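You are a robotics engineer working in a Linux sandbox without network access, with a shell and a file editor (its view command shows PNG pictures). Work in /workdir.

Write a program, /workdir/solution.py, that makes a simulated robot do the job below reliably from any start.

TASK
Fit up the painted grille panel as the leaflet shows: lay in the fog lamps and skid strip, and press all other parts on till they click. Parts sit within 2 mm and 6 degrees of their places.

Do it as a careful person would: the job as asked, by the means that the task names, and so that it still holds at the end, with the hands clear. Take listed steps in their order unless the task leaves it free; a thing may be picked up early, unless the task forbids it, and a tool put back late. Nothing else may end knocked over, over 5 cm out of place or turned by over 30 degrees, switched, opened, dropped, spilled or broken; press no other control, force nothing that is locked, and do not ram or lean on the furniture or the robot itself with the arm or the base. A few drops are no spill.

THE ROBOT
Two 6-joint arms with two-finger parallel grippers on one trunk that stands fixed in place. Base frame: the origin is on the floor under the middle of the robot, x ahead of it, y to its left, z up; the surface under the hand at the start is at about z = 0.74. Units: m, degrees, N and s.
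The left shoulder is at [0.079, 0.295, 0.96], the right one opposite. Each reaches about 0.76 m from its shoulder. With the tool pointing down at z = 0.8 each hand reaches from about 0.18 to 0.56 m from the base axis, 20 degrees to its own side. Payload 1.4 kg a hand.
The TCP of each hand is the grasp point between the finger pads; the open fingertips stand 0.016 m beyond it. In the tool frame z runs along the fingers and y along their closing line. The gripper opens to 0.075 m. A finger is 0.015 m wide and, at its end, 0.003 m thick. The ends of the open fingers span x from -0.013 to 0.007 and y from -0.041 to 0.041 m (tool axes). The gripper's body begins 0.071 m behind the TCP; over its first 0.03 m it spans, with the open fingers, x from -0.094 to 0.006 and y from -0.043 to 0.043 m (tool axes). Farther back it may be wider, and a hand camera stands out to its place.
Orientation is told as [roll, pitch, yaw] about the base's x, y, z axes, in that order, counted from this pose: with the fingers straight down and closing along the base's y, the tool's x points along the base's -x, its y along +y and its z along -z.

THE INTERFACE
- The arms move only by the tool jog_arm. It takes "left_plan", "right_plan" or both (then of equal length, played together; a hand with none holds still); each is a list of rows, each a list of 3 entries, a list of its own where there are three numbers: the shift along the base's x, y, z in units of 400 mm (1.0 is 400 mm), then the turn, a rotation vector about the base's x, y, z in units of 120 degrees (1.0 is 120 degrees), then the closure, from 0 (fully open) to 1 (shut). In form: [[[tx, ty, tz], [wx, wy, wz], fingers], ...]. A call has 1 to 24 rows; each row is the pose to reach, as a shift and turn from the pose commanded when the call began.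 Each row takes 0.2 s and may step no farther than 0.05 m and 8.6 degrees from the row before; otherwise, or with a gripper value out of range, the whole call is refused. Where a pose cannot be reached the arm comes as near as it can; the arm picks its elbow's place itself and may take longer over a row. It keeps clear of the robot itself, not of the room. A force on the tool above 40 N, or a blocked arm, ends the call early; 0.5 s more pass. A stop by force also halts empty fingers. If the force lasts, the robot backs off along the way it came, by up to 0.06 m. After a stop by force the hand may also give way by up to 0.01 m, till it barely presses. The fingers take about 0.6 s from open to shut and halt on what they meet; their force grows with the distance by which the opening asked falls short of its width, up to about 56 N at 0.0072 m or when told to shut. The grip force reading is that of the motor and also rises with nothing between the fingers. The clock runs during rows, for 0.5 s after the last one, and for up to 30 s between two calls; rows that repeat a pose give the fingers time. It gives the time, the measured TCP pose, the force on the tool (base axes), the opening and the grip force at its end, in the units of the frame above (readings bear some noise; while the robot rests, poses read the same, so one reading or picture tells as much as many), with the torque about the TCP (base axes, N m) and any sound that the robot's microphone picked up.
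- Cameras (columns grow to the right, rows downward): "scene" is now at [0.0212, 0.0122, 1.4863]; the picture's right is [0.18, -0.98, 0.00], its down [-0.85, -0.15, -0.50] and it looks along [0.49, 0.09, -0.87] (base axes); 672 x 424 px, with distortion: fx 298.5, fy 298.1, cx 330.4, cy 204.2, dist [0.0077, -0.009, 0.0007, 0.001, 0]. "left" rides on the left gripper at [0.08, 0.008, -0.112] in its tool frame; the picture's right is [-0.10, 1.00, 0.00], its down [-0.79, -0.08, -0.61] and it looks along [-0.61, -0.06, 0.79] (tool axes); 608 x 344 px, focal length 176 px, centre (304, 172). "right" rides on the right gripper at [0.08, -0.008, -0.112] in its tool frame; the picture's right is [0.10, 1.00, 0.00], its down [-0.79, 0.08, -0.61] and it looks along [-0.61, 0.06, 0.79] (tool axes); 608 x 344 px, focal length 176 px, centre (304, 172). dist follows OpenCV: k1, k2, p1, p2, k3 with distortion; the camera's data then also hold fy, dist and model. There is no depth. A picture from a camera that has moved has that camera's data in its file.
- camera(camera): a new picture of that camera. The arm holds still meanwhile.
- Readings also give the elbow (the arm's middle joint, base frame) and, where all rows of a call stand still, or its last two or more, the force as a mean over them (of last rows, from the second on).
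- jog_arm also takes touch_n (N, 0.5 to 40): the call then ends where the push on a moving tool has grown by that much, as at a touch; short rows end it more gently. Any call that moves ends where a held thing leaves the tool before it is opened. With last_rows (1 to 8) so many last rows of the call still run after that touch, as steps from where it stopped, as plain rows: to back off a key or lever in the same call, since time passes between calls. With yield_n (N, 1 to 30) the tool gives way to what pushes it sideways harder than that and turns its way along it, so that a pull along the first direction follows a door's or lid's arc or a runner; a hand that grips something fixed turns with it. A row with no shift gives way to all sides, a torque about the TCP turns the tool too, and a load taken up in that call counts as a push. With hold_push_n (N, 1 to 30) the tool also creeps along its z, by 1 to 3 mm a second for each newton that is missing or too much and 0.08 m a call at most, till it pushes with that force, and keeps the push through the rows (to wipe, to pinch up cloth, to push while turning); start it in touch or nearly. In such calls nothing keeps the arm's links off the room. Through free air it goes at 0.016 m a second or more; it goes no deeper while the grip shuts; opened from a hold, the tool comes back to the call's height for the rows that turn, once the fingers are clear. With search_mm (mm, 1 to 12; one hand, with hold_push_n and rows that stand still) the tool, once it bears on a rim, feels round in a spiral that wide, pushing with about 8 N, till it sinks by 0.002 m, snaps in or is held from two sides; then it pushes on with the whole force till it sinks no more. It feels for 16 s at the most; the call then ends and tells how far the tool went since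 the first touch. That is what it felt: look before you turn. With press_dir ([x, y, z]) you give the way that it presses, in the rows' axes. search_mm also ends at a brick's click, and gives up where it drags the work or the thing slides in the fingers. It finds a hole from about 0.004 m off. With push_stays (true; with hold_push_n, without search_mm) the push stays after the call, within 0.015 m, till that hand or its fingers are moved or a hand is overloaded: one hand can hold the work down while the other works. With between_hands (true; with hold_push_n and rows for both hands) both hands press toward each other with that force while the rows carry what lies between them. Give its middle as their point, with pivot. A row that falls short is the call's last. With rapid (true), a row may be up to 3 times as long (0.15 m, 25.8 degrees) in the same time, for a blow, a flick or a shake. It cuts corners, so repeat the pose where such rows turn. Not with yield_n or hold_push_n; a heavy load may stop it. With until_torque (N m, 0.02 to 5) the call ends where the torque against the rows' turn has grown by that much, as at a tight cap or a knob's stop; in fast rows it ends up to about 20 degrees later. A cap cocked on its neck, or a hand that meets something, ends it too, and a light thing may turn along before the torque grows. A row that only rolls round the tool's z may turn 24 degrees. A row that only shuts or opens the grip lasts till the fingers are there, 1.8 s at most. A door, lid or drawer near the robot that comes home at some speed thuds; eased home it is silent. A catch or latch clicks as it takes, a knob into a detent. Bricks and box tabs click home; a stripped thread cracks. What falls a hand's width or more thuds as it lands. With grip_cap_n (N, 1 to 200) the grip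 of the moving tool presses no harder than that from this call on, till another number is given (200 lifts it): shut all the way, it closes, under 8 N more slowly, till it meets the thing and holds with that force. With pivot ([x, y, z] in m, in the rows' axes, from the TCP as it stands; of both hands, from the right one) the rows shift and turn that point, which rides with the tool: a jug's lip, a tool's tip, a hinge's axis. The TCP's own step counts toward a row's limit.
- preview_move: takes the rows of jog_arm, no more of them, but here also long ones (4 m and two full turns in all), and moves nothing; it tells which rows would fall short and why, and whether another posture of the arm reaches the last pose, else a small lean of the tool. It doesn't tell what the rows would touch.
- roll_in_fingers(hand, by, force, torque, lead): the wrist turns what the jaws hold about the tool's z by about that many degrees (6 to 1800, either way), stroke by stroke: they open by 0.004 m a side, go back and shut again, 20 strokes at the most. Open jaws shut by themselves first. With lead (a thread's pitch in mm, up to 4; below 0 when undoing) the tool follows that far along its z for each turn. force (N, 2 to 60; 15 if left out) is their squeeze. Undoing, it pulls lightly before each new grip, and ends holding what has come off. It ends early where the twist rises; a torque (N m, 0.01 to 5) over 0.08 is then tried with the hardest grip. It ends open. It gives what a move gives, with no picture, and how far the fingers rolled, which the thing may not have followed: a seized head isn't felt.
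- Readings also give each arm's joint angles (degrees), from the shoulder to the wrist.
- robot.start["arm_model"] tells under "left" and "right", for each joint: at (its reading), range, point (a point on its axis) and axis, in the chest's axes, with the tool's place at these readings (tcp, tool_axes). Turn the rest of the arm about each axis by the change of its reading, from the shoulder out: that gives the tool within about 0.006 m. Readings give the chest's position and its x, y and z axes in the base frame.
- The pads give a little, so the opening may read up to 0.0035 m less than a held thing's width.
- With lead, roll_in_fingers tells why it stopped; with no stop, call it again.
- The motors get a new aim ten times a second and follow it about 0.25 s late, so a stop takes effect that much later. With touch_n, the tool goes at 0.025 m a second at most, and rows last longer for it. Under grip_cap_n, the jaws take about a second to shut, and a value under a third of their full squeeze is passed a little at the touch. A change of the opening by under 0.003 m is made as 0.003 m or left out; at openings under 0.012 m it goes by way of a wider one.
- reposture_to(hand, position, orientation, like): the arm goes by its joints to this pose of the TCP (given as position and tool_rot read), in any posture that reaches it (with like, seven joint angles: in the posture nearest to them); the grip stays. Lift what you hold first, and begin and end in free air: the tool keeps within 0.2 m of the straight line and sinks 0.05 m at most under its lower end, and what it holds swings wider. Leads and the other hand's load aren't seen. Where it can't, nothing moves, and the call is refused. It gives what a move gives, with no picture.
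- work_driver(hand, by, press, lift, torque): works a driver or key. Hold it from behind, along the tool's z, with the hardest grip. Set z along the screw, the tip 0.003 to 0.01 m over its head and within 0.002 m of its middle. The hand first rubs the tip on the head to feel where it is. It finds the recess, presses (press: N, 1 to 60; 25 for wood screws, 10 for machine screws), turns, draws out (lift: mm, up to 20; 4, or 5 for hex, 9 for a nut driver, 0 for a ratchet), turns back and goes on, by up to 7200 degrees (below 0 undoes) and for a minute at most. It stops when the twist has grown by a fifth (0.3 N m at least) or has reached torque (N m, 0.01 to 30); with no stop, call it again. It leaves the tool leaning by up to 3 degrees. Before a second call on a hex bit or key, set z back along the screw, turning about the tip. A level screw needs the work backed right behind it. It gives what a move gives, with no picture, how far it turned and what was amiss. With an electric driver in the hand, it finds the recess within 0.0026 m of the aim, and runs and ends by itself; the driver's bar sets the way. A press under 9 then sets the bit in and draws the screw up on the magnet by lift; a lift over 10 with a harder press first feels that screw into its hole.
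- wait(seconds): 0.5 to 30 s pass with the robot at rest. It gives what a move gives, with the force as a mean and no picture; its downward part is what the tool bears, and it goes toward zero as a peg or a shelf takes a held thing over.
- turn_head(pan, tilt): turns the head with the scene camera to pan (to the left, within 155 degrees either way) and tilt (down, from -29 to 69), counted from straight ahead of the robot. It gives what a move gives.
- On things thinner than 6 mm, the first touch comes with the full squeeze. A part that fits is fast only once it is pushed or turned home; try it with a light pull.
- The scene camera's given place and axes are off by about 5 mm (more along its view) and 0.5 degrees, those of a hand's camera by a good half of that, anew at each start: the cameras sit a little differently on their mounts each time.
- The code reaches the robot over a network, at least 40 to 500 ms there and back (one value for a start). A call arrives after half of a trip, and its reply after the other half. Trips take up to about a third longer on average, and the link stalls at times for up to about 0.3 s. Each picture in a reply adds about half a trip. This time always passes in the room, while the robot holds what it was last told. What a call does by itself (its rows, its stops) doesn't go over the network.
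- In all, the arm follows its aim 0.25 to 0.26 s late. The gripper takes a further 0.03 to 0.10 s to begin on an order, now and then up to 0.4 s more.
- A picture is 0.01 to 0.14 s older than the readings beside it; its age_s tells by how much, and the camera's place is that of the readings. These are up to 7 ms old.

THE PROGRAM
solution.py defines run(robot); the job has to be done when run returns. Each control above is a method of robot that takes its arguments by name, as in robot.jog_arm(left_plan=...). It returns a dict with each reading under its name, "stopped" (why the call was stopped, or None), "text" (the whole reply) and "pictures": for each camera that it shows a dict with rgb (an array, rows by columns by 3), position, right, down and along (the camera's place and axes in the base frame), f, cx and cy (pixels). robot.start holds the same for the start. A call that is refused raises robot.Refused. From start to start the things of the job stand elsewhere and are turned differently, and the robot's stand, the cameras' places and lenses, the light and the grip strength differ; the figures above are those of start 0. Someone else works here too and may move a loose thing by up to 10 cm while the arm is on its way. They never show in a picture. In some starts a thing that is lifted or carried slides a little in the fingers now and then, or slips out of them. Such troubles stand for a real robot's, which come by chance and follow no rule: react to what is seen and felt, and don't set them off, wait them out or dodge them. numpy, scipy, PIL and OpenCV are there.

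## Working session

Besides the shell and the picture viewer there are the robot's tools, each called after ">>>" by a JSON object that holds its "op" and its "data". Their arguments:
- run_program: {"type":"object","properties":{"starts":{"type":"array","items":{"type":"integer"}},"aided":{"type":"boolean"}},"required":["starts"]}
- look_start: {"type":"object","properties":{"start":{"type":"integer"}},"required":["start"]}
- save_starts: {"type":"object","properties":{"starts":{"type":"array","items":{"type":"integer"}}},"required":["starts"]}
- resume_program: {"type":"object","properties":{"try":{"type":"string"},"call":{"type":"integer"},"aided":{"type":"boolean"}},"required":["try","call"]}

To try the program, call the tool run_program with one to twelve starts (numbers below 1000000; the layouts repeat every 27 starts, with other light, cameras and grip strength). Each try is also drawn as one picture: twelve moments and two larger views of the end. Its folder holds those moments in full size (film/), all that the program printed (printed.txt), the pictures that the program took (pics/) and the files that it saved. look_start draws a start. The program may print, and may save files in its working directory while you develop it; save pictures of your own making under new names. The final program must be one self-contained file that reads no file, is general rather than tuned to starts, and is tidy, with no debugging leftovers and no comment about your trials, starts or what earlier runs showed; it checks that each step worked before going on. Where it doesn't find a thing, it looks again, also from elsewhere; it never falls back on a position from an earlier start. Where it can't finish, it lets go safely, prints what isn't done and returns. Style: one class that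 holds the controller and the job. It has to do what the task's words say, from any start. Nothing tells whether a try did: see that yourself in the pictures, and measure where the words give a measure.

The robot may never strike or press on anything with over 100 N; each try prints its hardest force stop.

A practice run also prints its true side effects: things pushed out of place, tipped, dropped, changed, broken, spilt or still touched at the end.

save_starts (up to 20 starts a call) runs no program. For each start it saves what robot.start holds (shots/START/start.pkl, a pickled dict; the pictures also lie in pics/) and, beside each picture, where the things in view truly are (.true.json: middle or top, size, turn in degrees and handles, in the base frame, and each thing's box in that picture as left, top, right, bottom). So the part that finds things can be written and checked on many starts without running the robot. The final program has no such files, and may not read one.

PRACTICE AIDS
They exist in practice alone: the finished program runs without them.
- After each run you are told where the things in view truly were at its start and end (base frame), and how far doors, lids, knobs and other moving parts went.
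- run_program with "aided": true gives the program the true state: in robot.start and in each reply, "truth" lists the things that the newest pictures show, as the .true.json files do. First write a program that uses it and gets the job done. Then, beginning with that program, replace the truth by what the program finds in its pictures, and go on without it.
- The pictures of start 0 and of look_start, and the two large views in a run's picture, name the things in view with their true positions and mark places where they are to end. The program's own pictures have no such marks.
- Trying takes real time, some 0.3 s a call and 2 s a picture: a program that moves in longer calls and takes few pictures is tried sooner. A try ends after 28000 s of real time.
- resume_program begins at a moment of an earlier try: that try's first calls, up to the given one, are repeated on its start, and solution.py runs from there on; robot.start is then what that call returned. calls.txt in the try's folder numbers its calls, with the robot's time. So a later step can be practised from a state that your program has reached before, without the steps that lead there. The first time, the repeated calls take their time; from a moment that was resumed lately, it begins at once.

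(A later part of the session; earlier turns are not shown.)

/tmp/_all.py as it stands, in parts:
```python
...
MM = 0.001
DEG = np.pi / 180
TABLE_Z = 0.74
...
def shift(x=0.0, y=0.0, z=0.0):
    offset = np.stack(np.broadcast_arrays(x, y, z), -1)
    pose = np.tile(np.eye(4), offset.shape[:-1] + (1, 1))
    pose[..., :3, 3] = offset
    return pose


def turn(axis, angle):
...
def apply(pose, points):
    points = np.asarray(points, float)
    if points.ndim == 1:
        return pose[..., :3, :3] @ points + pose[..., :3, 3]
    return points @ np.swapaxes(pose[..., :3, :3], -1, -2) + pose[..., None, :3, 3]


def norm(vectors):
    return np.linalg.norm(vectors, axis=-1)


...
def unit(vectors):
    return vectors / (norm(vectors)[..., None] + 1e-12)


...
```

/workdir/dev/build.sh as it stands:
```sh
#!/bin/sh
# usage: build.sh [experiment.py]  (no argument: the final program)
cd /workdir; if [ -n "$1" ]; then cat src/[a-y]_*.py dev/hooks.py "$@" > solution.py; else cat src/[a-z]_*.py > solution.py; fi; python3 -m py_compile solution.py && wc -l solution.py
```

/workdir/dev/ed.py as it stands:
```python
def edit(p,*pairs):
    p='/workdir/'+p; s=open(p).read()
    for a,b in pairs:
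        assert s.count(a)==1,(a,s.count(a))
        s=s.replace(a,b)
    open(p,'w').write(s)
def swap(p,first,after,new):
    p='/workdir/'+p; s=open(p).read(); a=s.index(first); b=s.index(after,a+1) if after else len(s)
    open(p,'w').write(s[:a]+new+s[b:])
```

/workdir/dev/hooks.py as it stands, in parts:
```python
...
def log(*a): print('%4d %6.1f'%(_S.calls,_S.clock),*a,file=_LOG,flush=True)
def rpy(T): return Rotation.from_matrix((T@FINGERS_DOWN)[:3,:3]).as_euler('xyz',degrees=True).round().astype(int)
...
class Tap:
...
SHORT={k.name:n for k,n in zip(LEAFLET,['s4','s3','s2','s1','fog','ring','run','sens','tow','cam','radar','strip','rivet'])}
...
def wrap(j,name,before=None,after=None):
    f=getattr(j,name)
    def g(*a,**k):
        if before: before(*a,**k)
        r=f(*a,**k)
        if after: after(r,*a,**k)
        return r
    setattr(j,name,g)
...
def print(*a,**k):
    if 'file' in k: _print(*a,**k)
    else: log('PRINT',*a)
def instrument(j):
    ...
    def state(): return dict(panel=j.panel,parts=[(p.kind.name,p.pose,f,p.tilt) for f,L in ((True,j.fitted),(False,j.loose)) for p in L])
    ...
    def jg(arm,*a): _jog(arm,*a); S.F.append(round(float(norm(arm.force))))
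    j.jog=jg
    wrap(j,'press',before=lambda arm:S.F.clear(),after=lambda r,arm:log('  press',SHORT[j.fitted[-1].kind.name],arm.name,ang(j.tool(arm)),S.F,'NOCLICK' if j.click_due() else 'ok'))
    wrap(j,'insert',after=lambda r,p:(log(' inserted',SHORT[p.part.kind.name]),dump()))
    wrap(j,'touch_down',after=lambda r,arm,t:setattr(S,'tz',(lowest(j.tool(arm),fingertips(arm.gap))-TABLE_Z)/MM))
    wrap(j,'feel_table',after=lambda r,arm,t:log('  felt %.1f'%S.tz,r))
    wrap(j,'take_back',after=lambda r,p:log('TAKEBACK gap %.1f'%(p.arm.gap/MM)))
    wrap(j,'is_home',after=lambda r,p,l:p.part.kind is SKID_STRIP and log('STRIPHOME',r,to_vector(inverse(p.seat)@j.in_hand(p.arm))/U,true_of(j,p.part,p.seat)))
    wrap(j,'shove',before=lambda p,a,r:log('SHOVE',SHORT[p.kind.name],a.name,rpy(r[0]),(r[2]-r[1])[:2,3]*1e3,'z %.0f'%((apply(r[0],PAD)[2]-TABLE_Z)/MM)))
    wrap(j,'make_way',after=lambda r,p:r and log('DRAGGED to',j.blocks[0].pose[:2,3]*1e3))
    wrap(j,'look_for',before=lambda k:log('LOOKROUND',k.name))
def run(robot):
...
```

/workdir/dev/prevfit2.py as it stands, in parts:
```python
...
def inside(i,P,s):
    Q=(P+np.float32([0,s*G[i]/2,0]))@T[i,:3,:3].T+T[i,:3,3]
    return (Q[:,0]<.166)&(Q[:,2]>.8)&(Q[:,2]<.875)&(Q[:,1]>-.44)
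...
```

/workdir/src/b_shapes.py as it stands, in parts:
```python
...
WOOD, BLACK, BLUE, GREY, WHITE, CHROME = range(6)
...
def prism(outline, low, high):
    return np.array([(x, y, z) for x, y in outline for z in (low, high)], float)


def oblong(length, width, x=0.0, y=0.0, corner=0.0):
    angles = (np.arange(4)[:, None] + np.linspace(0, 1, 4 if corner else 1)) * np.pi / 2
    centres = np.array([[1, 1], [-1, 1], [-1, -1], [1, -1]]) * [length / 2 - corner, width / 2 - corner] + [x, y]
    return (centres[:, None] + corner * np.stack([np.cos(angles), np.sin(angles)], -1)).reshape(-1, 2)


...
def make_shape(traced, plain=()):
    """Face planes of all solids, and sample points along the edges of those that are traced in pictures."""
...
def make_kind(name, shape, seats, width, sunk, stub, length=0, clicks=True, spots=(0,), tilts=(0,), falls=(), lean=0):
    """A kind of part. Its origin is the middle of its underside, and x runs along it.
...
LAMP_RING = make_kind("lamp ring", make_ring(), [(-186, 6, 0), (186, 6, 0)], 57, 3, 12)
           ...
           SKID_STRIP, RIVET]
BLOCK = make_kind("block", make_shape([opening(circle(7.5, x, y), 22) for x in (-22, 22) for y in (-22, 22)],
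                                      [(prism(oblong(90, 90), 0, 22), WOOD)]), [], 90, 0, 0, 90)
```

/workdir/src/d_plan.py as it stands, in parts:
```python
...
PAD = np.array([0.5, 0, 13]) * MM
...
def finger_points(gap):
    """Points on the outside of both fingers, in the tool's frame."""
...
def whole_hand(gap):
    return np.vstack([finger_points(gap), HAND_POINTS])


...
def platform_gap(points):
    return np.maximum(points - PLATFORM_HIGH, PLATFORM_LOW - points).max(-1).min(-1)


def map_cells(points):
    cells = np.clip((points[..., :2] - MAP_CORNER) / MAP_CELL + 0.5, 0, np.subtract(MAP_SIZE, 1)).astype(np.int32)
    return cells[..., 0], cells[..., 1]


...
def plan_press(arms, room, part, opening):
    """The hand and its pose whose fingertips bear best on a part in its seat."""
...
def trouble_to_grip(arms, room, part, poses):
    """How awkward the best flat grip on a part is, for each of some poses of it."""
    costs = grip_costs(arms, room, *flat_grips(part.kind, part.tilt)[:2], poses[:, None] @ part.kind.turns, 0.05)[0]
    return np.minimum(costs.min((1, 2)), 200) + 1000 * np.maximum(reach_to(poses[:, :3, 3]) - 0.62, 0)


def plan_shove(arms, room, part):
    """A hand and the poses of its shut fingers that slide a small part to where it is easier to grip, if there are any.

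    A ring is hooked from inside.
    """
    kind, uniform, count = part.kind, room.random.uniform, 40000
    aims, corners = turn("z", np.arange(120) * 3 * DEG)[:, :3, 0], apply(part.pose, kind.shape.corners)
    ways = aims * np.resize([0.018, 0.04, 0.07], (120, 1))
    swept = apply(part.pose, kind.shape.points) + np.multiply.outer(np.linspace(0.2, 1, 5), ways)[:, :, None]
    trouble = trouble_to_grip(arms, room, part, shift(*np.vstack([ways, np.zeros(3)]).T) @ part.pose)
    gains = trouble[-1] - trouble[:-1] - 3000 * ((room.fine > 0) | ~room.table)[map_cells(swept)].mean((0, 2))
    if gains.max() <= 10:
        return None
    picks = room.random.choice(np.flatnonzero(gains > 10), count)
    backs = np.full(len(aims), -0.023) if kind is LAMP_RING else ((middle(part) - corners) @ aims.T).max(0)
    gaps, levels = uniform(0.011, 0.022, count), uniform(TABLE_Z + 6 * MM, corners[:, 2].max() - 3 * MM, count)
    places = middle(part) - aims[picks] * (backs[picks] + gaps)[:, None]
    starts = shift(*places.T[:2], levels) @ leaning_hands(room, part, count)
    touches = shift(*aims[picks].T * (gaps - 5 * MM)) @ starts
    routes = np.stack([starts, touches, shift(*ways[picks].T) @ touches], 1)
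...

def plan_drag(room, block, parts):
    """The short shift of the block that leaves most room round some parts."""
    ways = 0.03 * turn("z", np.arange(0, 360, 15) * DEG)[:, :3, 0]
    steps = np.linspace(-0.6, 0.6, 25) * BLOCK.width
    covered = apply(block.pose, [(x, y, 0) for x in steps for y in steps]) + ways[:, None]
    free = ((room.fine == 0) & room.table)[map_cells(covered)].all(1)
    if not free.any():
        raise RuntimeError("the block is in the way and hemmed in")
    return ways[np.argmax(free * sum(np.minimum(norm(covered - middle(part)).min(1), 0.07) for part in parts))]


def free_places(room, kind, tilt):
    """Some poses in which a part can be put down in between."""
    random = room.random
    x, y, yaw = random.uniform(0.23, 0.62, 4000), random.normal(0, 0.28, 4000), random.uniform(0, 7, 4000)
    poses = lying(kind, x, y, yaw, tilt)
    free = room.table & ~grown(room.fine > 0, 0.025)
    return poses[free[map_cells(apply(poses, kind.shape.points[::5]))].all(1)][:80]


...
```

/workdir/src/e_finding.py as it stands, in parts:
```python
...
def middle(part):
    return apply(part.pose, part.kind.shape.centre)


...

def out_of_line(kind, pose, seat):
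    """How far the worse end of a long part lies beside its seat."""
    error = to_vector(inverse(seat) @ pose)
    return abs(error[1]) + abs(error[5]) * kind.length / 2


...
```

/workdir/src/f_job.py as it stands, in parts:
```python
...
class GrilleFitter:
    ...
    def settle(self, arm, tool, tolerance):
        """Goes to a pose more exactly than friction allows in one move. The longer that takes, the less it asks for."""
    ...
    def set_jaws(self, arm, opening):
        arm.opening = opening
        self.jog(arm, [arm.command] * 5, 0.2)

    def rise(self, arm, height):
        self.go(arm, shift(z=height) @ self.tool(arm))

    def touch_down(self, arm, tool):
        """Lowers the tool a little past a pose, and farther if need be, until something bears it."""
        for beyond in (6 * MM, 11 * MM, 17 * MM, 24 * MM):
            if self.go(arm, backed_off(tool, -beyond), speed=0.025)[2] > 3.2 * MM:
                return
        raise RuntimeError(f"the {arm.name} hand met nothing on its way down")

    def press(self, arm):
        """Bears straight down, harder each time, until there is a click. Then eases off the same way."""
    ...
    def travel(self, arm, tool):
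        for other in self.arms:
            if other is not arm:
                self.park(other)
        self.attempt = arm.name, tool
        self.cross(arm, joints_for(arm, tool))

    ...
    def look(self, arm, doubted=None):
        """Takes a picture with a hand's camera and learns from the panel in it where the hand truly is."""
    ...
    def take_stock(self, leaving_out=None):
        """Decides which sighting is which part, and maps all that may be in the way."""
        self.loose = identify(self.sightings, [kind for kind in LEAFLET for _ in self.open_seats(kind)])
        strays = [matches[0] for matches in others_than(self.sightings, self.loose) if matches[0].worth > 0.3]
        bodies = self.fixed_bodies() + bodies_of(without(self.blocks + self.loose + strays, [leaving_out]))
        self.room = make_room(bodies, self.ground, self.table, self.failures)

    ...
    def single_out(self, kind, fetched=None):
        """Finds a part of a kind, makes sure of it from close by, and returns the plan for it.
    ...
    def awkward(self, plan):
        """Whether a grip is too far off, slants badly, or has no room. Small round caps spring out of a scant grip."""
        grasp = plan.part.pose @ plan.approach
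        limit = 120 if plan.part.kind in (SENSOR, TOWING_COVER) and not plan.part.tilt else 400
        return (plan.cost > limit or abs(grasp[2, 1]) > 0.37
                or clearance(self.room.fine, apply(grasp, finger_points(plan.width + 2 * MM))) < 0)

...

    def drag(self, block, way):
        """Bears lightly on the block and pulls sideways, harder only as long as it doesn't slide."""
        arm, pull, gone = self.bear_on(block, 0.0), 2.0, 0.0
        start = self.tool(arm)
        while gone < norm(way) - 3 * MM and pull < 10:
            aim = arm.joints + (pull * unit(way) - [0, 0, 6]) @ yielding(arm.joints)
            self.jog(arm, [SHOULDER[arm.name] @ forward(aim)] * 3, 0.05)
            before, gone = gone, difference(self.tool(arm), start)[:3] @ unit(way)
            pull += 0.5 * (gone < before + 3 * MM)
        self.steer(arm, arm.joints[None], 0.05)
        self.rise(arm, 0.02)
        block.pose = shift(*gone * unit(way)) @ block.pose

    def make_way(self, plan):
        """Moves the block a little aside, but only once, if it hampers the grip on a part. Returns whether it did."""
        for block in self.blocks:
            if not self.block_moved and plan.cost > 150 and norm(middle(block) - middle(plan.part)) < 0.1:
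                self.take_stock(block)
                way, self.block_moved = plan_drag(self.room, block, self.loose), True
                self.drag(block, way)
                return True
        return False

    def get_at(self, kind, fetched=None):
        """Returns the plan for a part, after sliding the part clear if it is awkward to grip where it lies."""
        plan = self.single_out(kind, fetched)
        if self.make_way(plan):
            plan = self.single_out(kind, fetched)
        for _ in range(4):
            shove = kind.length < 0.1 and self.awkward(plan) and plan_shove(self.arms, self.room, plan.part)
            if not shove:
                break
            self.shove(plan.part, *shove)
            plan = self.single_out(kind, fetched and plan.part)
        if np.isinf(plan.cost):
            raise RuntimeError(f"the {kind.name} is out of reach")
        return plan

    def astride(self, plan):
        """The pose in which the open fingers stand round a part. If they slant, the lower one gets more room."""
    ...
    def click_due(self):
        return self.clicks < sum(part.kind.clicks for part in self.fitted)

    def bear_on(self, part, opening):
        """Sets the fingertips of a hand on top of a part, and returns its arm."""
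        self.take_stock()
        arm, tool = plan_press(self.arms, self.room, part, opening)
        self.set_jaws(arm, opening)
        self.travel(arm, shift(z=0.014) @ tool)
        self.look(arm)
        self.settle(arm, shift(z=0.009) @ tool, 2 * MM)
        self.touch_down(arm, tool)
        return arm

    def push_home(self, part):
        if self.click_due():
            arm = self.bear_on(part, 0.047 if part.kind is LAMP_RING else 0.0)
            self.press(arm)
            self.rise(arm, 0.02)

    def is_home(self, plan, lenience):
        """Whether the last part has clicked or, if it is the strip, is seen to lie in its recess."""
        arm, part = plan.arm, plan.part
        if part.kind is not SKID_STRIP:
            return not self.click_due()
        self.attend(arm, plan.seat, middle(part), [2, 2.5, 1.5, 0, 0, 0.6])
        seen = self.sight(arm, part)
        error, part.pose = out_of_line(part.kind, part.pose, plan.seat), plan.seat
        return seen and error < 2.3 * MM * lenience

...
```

```bash
cd /workdir && cat > /tmp/e.py <<'EOF'
exec(open('/workdir/dev/ed.py').read())
swap('src/f_job.py','    def drag(self, block, way):','        if np.isinf(plan.cost):','''    def make_way(self, plan):
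        """Slides the block a little aside if it hems a part in, or else an awkward part. Returns whether it did."""
        for block in self.blocks:
            if not self.block_moved and plan.cost > 150 and beside(block, [plan.part]):
                self.take_stock(block)
                shove = plan_shove(self.arms, self.room, block, *ways_apart(block, beside(block, self.loose)))
                if shove:
                    self.block_moved = True
                    self.shove(block, *shove)
                    return True
        self.take_stock(plan.part)
        if plan.part.kind.length < 0.1 and self.awkward(plan):
            shove = plan_shove(self.arms, self.room, plan.part, *ways_to_ease(self.arms, self.room, plan.part))
            if shove:
                self.shove(plan.part, *shove)
                return True
        return False

    def get_at(self, kind, fetched=None):
        """Returns the plan for a part, after making way for the fingers if it is awkward to grip where it lies."""
        plan = self.single_out(kind, fetched)
        for _ in range(4):
            if not self.make_way(plan):
                break
            plan = self.single_out(kind, fetched and plan.part)
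''')
swap('src/f_job.py','    def bear_on(self','    def is_home(','''    def push_home(self, part):
        if not self.click_due():
            return
        opening = 0.047 if part.kind is LAMP_RING else 0.0
        self.take_stock()
        arm, tool = plan_press(self.arms, self.room, part, opening)
        self.set_jaws(arm, opening)
        self.travel(arm, shift(z=0.014) @ tool)
        self.look(arm)
        self.settle(arm, shift(z=0.009) @ tool, 2 * MM)
        self.touch_down(arm, tool)
        self.press(arm)
        self.rise(arm, 0.02)

''')
swap('src/d_plan.py','def plan_drag(','def free_places(','')
swap('src/d_plan.py','def plan_shove(','    if gains.max() <= 10:','''def ways_to_ease(arms, room, part):
    """Some shifts of a part, and how much easier each makes it to grip."""
    ways = turn("z", np.arange(120) * 3 * DEG)[:, :3, 0] * np.resize([0.018, 0.04, 0.07], (120, 1))
    trouble = trouble_to_grip(arms, room, part, shift(*np.vstack([ways, np.zeros(3)]).T) @ part.pose)
    return ways, trouble[-1] - trouble[:-1]


def ways_apart(block, parts):
    """Short shifts of the block, square to its sides, and how much room each makes for some parts."""
    ways = 0.03 * (block.pose @ turn("z", np.arange(4) * 90 * DEG))[:, :3, 0]
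    return ways, 3 * ways @ sum(unit(middle(block) - middle(part)) for part in parts) / MM


def plan_shove(arms, room, part, ways, gains):
    """A hand and the poses of its shut fingers that slide a thing along the best of some ways, if any is worth it.

    A ring is hooked from inside.
    """
    kind, uniform, count = part.kind, room.random.uniform, 40000
    aims, corners = unit(ways), apply(part.pose, kind.shape.corners)
    swept = apply(part.pose, kind.shape.points) + np.multiply.outer(np.linspace(0.2, 1, 5), ways)[:, :, None]
    gains = gains - 3000 * ((room.fine > 0) | ~room.table)[map_cells(swept)].mean((0, 2))
''')
swap('src/b_shapes.py','BLOCK = make_kind(',None,'''BLOCK = make_kind("block", make_shape([(prism(oblong(90, 90), 0, 22), WOOD)]), [], 90, 0, 0, 90)
''')
edit('src/e_finding.py',("def out_of_line(kind",'''def beside(block, parts):
    return [part for part in parts if norm(middle(part) - middle(block)) < 0.1]


def out_of_line(kind'''))
edit('dev/hooks.py',("    wrap(j,'make_way',after=lambda r,p:r and log('DRAGGED to',j.blocks[0].pose[:2,3]*1e3))\n",""),("log('SHOVE',SHORT[p.kind.name]","log('SHOVE',p.kind.name"))
EOF
python3 /tmp/e.py; tail -5 src/b_shapes.py; cat > /tmp/t.py <<'EOF'
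exec(open('/workdir/dev/state.py').read())
for run,n in (('045_start3013',195),('042_start2068',191),('035_start1096',202),('033_start1042',189)):
    s=state(run,n); b=s.blocks[0]; room=s.room(b); near=beside(b,[p for p in s.parts if not p.fitted]); t=time.time()
    w,g=ways_apart(b,near); r=plan_shove(s.arms,room,b,w,g)
    print(run,len(near),g.round(),b.pose[:2,3],time.time()-t)
    if r:
        a,r=r; print('  ',a.name,rpy(r[0]),(r[2]-r[1])[:2,3]*1e3,'pad',apply(r[0],PAD)*1e3,'plat %.0f'%(platform_gap(apply(r[0],whole_hand(0)))*1e3),'to parts',[round(1e3*norm(apply(r[0],finger_points(0))[:,None]-apply(p.pose,p.kind.shape.corners)).min()) for p in near])
        F=apply(r[1],finger_points(0)); F=F[F[:,2]<TABLE_Z+.024]; d=unit((r[2]-r[1])[:3,3]); print('   overlap at touch %.1f'%(1e3*((F-middle(b))@d).max()+45))
EOF
python3 /tmp/t.py
```

```text
     (round_solid((15.7, 19.3), (15.7, 25.3), (12.5, 27), (7, 28)), BLACK)]),
    [(x, -82, -10.5) for x in RIVET_PLACES], 16, 19, 19.5, tilts=(75,), falls=(180,))
LEAFLET = [*SLATS[::-1], FOG_LAMP, LAMP_RING, RUNNING_LAMP, SENSOR, TOWING_COVER, FRONT_CAMERA, RADAR_COVER,
           SKID_STRIP, RIVET]
BLOCK = make_kind("block", make_shape([(prism(oblong(90, 90), 0, 22), WOOD)]), [], 90, 0, 0, 90)
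045_start3013 2 [ -42. -151.   42.  151.] [ 0.26 -0.32] 3.0752246379852295
   right [-13   5 -85] [29.96 -1.57] pad [ 203.38 -321.66  747.21] plat 14 to parts [42, 12]
   overlap at touch 4.8
042_start2068 2 [ -44. -151.   44.  151.] [ 0.25 -0.33] 2.991398334503174
   right [-20  -4 -86] [29.96 -1.57] pad [ 191.3  -325.8   746.64] plat 11 to parts [42, 11]
   overlap at touch 6.2
035_start1096 2 [ -40. -150.   40.  150.] [ 0.26 -0.33] 3.0886125564575195
   right [-20  -4 -85] [29.96 -1.57] pad [ 197.12 -323.01  746.64] plat 17 to parts [43, 11]
   overlap at touch 6.4
033_start1042 2 [ -44. -152.   44.  152.] [ 0.25 -0.33] 3.079073429107666
   right [-20  -4 -85] [29.96 -1.57] pad [ 194.14 -323.13  746.64] plat 14 to parts [42, 13]
   overlap at touch 6.3
```

```bash
cd /workdir && dev/build.sh dev/res.py
```

```text
1957 solution.py
```

>>> {"op": "resume_program", "data": {"try": "045_start3013", "call": 785, "aided": true}}

```text
start 3013: the program ran to its end; ended at 2363 s after 225 calls; force stops 0; side effects: none; picture: runs/048_start3013/film.png
truly, at the start (base frame, m): fog lamp middle [0.472, 0.463, 0.758], turned 18.0 degrees; fog lamp middle [0.714, 0.333, 0.758], turned -36.0 degrees; skid strip middle [0.348, -0.435, 0.746], turned -5.0 degrees; longest chrome slat middle [0.263, 0.232, 0.747], turned -99.0 degrees; long chrome slat middle [0.26, -0.111, 0.747], turned 84.0 degrees; short chrome slat middle [0.21, -0.119, 0.747], turned -88.0 degrees; shortest chrome slat middle [0.323, 0.208, 0.747], turned -79.0 degrees; lamp ring middle [0.564, 0.329, 0.749], turned -18.0 degrees; lamp ring middle [0.368, 0.348, 0.749], turned -88.0 degrees; running lamp middle [0.649, 0.431, 0.749], turned -93.0 degrees; running lamp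 middle [0.465, 0.321, 0.749], turned 111.0 degrees; parking sensor middle [0.603, -0.139, 0.75], turned -3.0 degrees; parking sensor middle [0.376, -0.368, 0.75], turned -77.0 degrees; radar cover middle [0.544, -0.411, 0.748], turned -120.0 degrees; front camera middle [0.453, -0.291, 0.751], turned 139.0 degrees; towing eye cover middle [0.342, -0.531, 0.748], turned 23.0 degrees
truly, at the end (base frame, m): fog lamp middle [0.461, 0.179, 0.776], turned 16.0 degrees; fog lamp middle [0.429, -0.192, 0.776], turned -102.0 degrees; skid strip middle [0.357, 0.001, 0.777], turned 85.0 degrees; longest chrome slat middle [0.517, -0.013, 0.779], turned -95.0 degrees; long chrome slat middle [0.489, -0.011, 0.779], turned 85.0 degrees; short chrome slat middle [0.461, -0.008, 0.779], turned 85.0 degrees; shortest chrome slat middle [0.433, -0.006, 0.779], turned -95.0 degrees; lamp ring middle [0.461, 0.178, 0.783], turned 148.0 degrees; lamp ring middle [0.429, -0.192, 0.783], turned -65.0 degrees; running lamp middle [0.494, -0.2, 0.776], turned -95.0 degrees; running lamp middle [0.527, 0.175, 0.776], turned 85.0 degrees; parking sensor middle [0.42, 0.12, 0.772], turned 54.0 degrees; parking sensor middle [0.398, -0.127, 0.772], turned -63.0 degrees; radar cover middle [0.4, 0.057, 0.775], turned -95.0 degrees; front camera middle [0.395, -0.003, 0.775], turned 85.0 degrees; towing eye cover middle [0.39, -0.062, 0.775], turned 39.0 degrees
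```

```bash
cd /workdir && grep -v " fit \|  truth\|  parts\| at \[.*Fz\|jog_arm" runs/048_start3013/log.txt | cut -c1-150 | tail -n +7
```

```text
  43 1949.2   notice #16 rivet(0.21,-0.27)w0.7 rivet(0.18,-0.34)w0.9 | extra 
  43 1949.2 PLAN rivet right cost 178 at [ 221.3 -271.2] [-11  20 -40] -> [  4  25 -94] w20 STOP [ 392.8 -328.6] #16 
  43 1949.2 SHOVE block right [15  1 76] [29.8 -3.1] z 8
  58 1990.0   notice #18 rivet(0.21,-0.27)w1.3 | extra  | block [ 286.8 -333.2] 78
  58 1990.0 PLAN rivet right cost 145 at [ 221.3 -271.2] [ -3  25 -17] -> [ -3  25 -73] w16 STOP [ 392.8 -328.6] #18 
  61 1999.5   sight #19 [-11.9   1.3  19.4   0.3  -0.4  -2. ] 
  66 2008.9  picked #19 gap 14.8 grip [-1.5 -0.  -4.2  1.3  0.   0.6] 
  75 2032.3   notice #21 rivet(0.38,-0.32)w1.3 | extra  | block [ 286.8 -333.2] 78
  75 2032.3 PLAN rivet right cost 15 at [ 386.9 -327.2] [  0 -35 -64] -> [  0  40 130] w16 seat #21 
  79 2042.7   sight #22 [12.   1.4 21.5  0.7  0.3  1.1] 
  81 2047.8   felt 0.9 True
  82 2047.8   sight #23 [ 0.3  0.5 -2.1 -0.2 -0.2  0. ] 
  89 2059.1  picked #24 gap 14.4 grip [-1.8  0.1  1.1 -0.  -0.1 -0. ] 
 101 2088.4  inserted rivet
 112 2112.2   press rivet right L0/-0 [11, 18, 2] ok
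 115 2120.4   notice #30 rivet(0.18,-0.34)w1.1 | extra  | block [ 286.8 -333.2] 78
 115 2120.4 PLAN rivet right cost 289 at [ 181.  -325.9] [-23  16 -68] -> [  6   9 109] w20 STOP [297.4 -70.6] #30 
 119 2137.0   sight #31 [-8.8 -2.7 30.  -0.5  0.3  0.4] 
 121 2141.9   felt 10.5 False
 123 2143.6   sight #32 [-10.   -2.4  27.6  -0.1   0.1   0. ] 
 125 2148.4   felt 12.4 False
 127 2150.2   sight #33 [-10.6  -1.2  27.3  -0.4  -0.5   0.1] 
 129 2155.0   felt 16.2 False
 130 2156.8 PRINT Trouble: the fingers don't get round the push rivet.
 134 2167.0   notice #34 rivet(0.18,-0.34)w0.7 | extra  | block [ 267.1 -330.1] 78
 134 2167.0 PLAN rivet right cost 331 at [ 181.4 -325.8] [28 -4 84] -> [ -1 -11  76] w22 STOP [266.1   4.1] #34 
 138 2181.1   sight #35 [ 3.3  1.4 38.1  0.   1.  -2.2] 
 141 2188.5   felt 0.2 True
 142 2188.5   sight #36 [ 2.3 -0.4 -0.6  2.4 -0.1  0. ] 
 155 2211.1  picked #36 gap 14.8 grip [  0.7  -0.   -0.6 -14.8   0.1   1.3] 
 164 2233.9   notice #38 rivet(0.27,-0.01)w1.4 | extra  | block [ 267.1 -330.1] 78
 164 2233.9 PLAN rivet right cost 42 at [271.1   3.3] [ 0  1 66] -> [ 0  1 97] w16 STOP [280.  -62.7] #38 
 167 2242.6   sight #39 [-5.2  2.5 23.1 -0.1 -0.5 -1.3] 
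 169 2247.7   felt -0.5 True
 170 2247.7   sight #40 [-1.  -0.1 -4.7 -0.1 -0.3  0.1] 
 175 2257.3  picked #40 gap 14.8 grip [-0.8  0.  -3.5  0.  -0.1  0. ] 
 183 2275.7   notice #42 rivet(0.28,-0.08)w1.4 | extra  | block [ 267.1 -330.1] 78
 183 2275.7 PLAN rivet right cost 14 at [279.2 -63. ] [  0 -39  89] -> [  0  36 145] w16 seat #42 
 186 2284.7   sight #43 [15.7  0.  20.8  0.9 -0.1  0.6] 
 188 2289.8   felt -0.3 True
 189 2289.8   sight #44 [-0.8 -0.  -2.1  0.1  0.3 -0.6] 
 196 2301.5  picked #45 gap 14.4 grip [-1.8  0.1  0.5  0.  -0.   0. ] 
 207 2323.5  inserted rivet
 218 2350.3   press rivet right L1/-1 [12, 18, 2] ok
 222 2361.9 END fitted 20 clicks 17 fails 1 real 430 cpu 43
```

```bash
cd /workdir && ls && wc -l src/*.py && cat dev/build.sh && cat dev/full.py
```

```text
__pycache__
dev
old
pics
runs
shots
solution.py
src
src_017
src_018
src_019
src_021
src_023
src_027
src_029
src_033
src_034
src_038
src_042
src_043
start0
v
  186 src/a_core.py
  148 src/b_shapes.py
  183 src/c_vision.py
  344 src/d_plan.py
  257 src/e_finding.py
  720 src/f_job.py
    7 src/z_run.py
 1845 total
#!/bin/sh
# usage: build.sh [experiment.py]  (no argument: the final program)
cd /workdir; if [ -n "$1" ]; then cat src/[a-y]_*.py dev/hooks.py "$@" > solution.py; else cat src/[a-z]_*.py > solution.py; fi; python3 -m py_compile solution.py && wc -l solution.py
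CAP=4000
def body(j): j.run(); j.take_picture('scene')
```

```bash
cd /workdir && diff -r src_043 src | head -400
```

```text
diff -r src_043/b_shapes.py src/b_shapes.py
129c129
<                    falls=(77,))
---
>                    falls=(77, 180))
148,149c148
< BLOCK = make_kind("block", make_shape([opening(circle(7.5, x, y), 22) for x in (-22, 22) for y in (-22, 22)],
<                                       [(prism(oblong(90, 90), 0, 22), WOOD)]), [], 90, 0, 0, 90)
---
> BLOCK = make_kind("block", make_shape([(prism(oblong(90, 90), 0, 22), WOOD)]), [], 90, 0, 0, 90)
diff -r src_043/d_plan.py src/d_plan.py
256,257c256,270
< def plan_shove(arms, room, part):
<     """A hand and the poses of its shut fingers that slide a small part to where it is easier to grip, if there are any.
---
> def ways_to_ease(arms, room, part):
>     """Some shifts of a part, and how much easier each makes it to grip."""
>     ways = turn("z", np.arange(120) * 3 * DEG)[:, :3, 0] * np.resize([0.018, 0.04, 0.07], (120, 1))
>     trouble = trouble_to_grip(arms, room, part, shift(*np.vstack([ways, np.zeros(3)]).T) @ part.pose)
>     return ways, trouble[-1] - trouble[:-1]
> 
> 
> def ways_apart(block, parts):
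>     """Short shifts of the block, square to its sides, and how much room each makes for some parts."""
>     ways = 0.03 * (block.pose @ turn("z", np.arange(4) * 90 * DEG))[:, :3, 0]
>     return ways, 3 * ways @ sum(unit(middle(block) - middle(part)) for part in parts) / MM
> 
> 
> def plan_shove(arms, room, part, ways, gains):
>     """A hand and the poses of its shut fingers that slide a thing along the best of some ways, if any is worth it.
262,263c275
<     aims, corners = turn("z", np.arange(120) * 3 * DEG)[:, :3, 0], apply(part.pose, kind.shape.corners)
<     ways = aims * np.resize([0.018, 0.04, 0.07], (120, 1))
---
>     aims, corners = unit(ways), apply(part.pose, kind.shape.corners)
265,266c277
<     trouble = trouble_to_grip(arms, room, part, shift(*np.vstack([ways, np.zeros(3)]).T) @ part.pose)
<     gains = trouble[-1] - trouble[:-1] - 3000 * ((room.fine > 0) | ~room.table)[map_cells(swept)].mean((0, 2))
---
>     gains = gains - 3000 * ((room.fine > 0) | ~room.table)[map_cells(swept)].mean((0, 2))
diff -r src_043/e_finding.py src/e_finding.py
26a27,31
> def warmth_of(colours):
>     """How much redder than blue colours are. The table's wood is, and no part is."""
>     return (colours[..., 0] - colours[..., 2]) / (colours[..., 0] + colours[..., 2] + 20)
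> 
> 
40,41c45
<     light = view.mean(-1)
<     warmth = (view[..., 0] - view[..., 2]) / (view[..., 0] + view[..., 2] + 20)
---
>     light, warmth = view.mean(-1), warmth_of(view)
195a200,203
> def beside(block, parts):
>     return [part for part in parts if norm(middle(part) - middle(block)) < 0.1]
> 
> 
201a210,222
> def lengthwise_error(picture, part, others):
>     """How far, at least, a slat lies along itself from where it is thought to be. Its sides don't show that."""
>     half = round(part.kind.length / 2 / MM)
>     line = np.outer(np.arange(-half - 40, half + 40), [MM, 0, 0]) + [0, 0, part.kind.height]
>     points = apply(inverse(picture.pose) @ part.pose, line)
>     pixels = project(picture, points)
>     seen = in_frame(picture, pixels) & np.isinf(cast(others, unit(points))[0])
>     seen &= norm(points) < 2 * (picture.pose[2, 3] - TABLE_Z)
>     covered = np.clip((0.18 - warmth_of(sample(picture.rgb, pixels[None])[0])) / 0.05, -1, 1) * seen
>     scores = np.convolve(covered, np.ones(2 * half), "valid")
>     return (scores.max() - scores[40]) * MM
> 
> 
224c245
<     """The wooden block, which shows only by its four holes, as a list of bodies."""
---
>     """The wooden block, which shows only by its four holes, in a list that is empty if it isn't in sight."""
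236c257
<     return [(BLOCK.shape, lying(BLOCK, *top[:2], yaw, 0.0))] if score > 0.02 else []
---
>     return [SimpleNamespace(kind=BLOCK, pose=lying(BLOCK, *top[:2], yaw, 0.0))] if score > 0.02 else []
diff -r src_043/f_job.py src/f_job.py
24a25
>         self.block_moved = False
238a240,241
>         if part.kind in SLATS and lengthwise_error(picture, part, others) > 8 * MM:
>             return False
268c271
<         bodies = self.fixed_bodies() + self.blocks + bodies_of(without(self.loose + strays, [leaving_out]))
---
>         bodies = self.fixed_bodies() + bodies_of(without(self.blocks + self.loose + strays, [leaving_out]))
277c280
<         self.sightings = merge_sightings(self.sightings, found, view)
---
>         self.sightings, self.blocks = merge_sightings(self.sightings, found, view), find_block(view) or self.blocks
293d295
<         self.blocks = find_block(view) or self.blocks
366c368,369
<         grasp, limit = plan.part.pose @ plan.approach, 120 if plan.part.kind in (SENSOR, TOWING_COVER) else 400
---
>         grasp = plan.part.pose @ plan.approach
>         limit = 120 if plan.part.kind in (SENSOR, TOWING_COVER) and not plan.part.tilt else 400
381a385,402
>     def make_way(self, plan):
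>         """Slides the block a little aside if it hems a part in, or else an awkward part. Returns whether it did."""
>         for block in self.blocks:
>             if not self.block_moved and plan.cost > 150 and beside(block, [plan.part]):
>                 self.take_stock(block)
>                 shove = plan_shove(self.arms, self.room, block, *ways_apart(block, beside(block, self.loose)))
>                 if shove:
>                     self.block_moved = True
>                     self.shove(block, *shove)
>                     return True
>         self.take_stock(plan.part)
>         if plan.part.kind.length < 0.1 and self.awkward(plan):
>             shove = plan_shove(self.arms, self.room, plan.part, *ways_to_ease(self.arms, self.room, plan.part))
>             if shove:
>                 self.shove(plan.part, *shove)
>                 return True
>         return False
> 
383c404
<         """Returns the plan for a part, after sliding the part clear if it is awkward to grip where it lies."""
---
>         """Returns the plan for a part, after making way for the fingers if it is awkward to grip where it lies."""
386,387c407
<             shove = kind.length < 0.1 and self.awkward(plan) and plan_shove(self.arms, self.room, plan.part)
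<             if not shove:
---
>             if not self.make_way(plan):
389d408
<             self.shove(plan.part, *shove)
```

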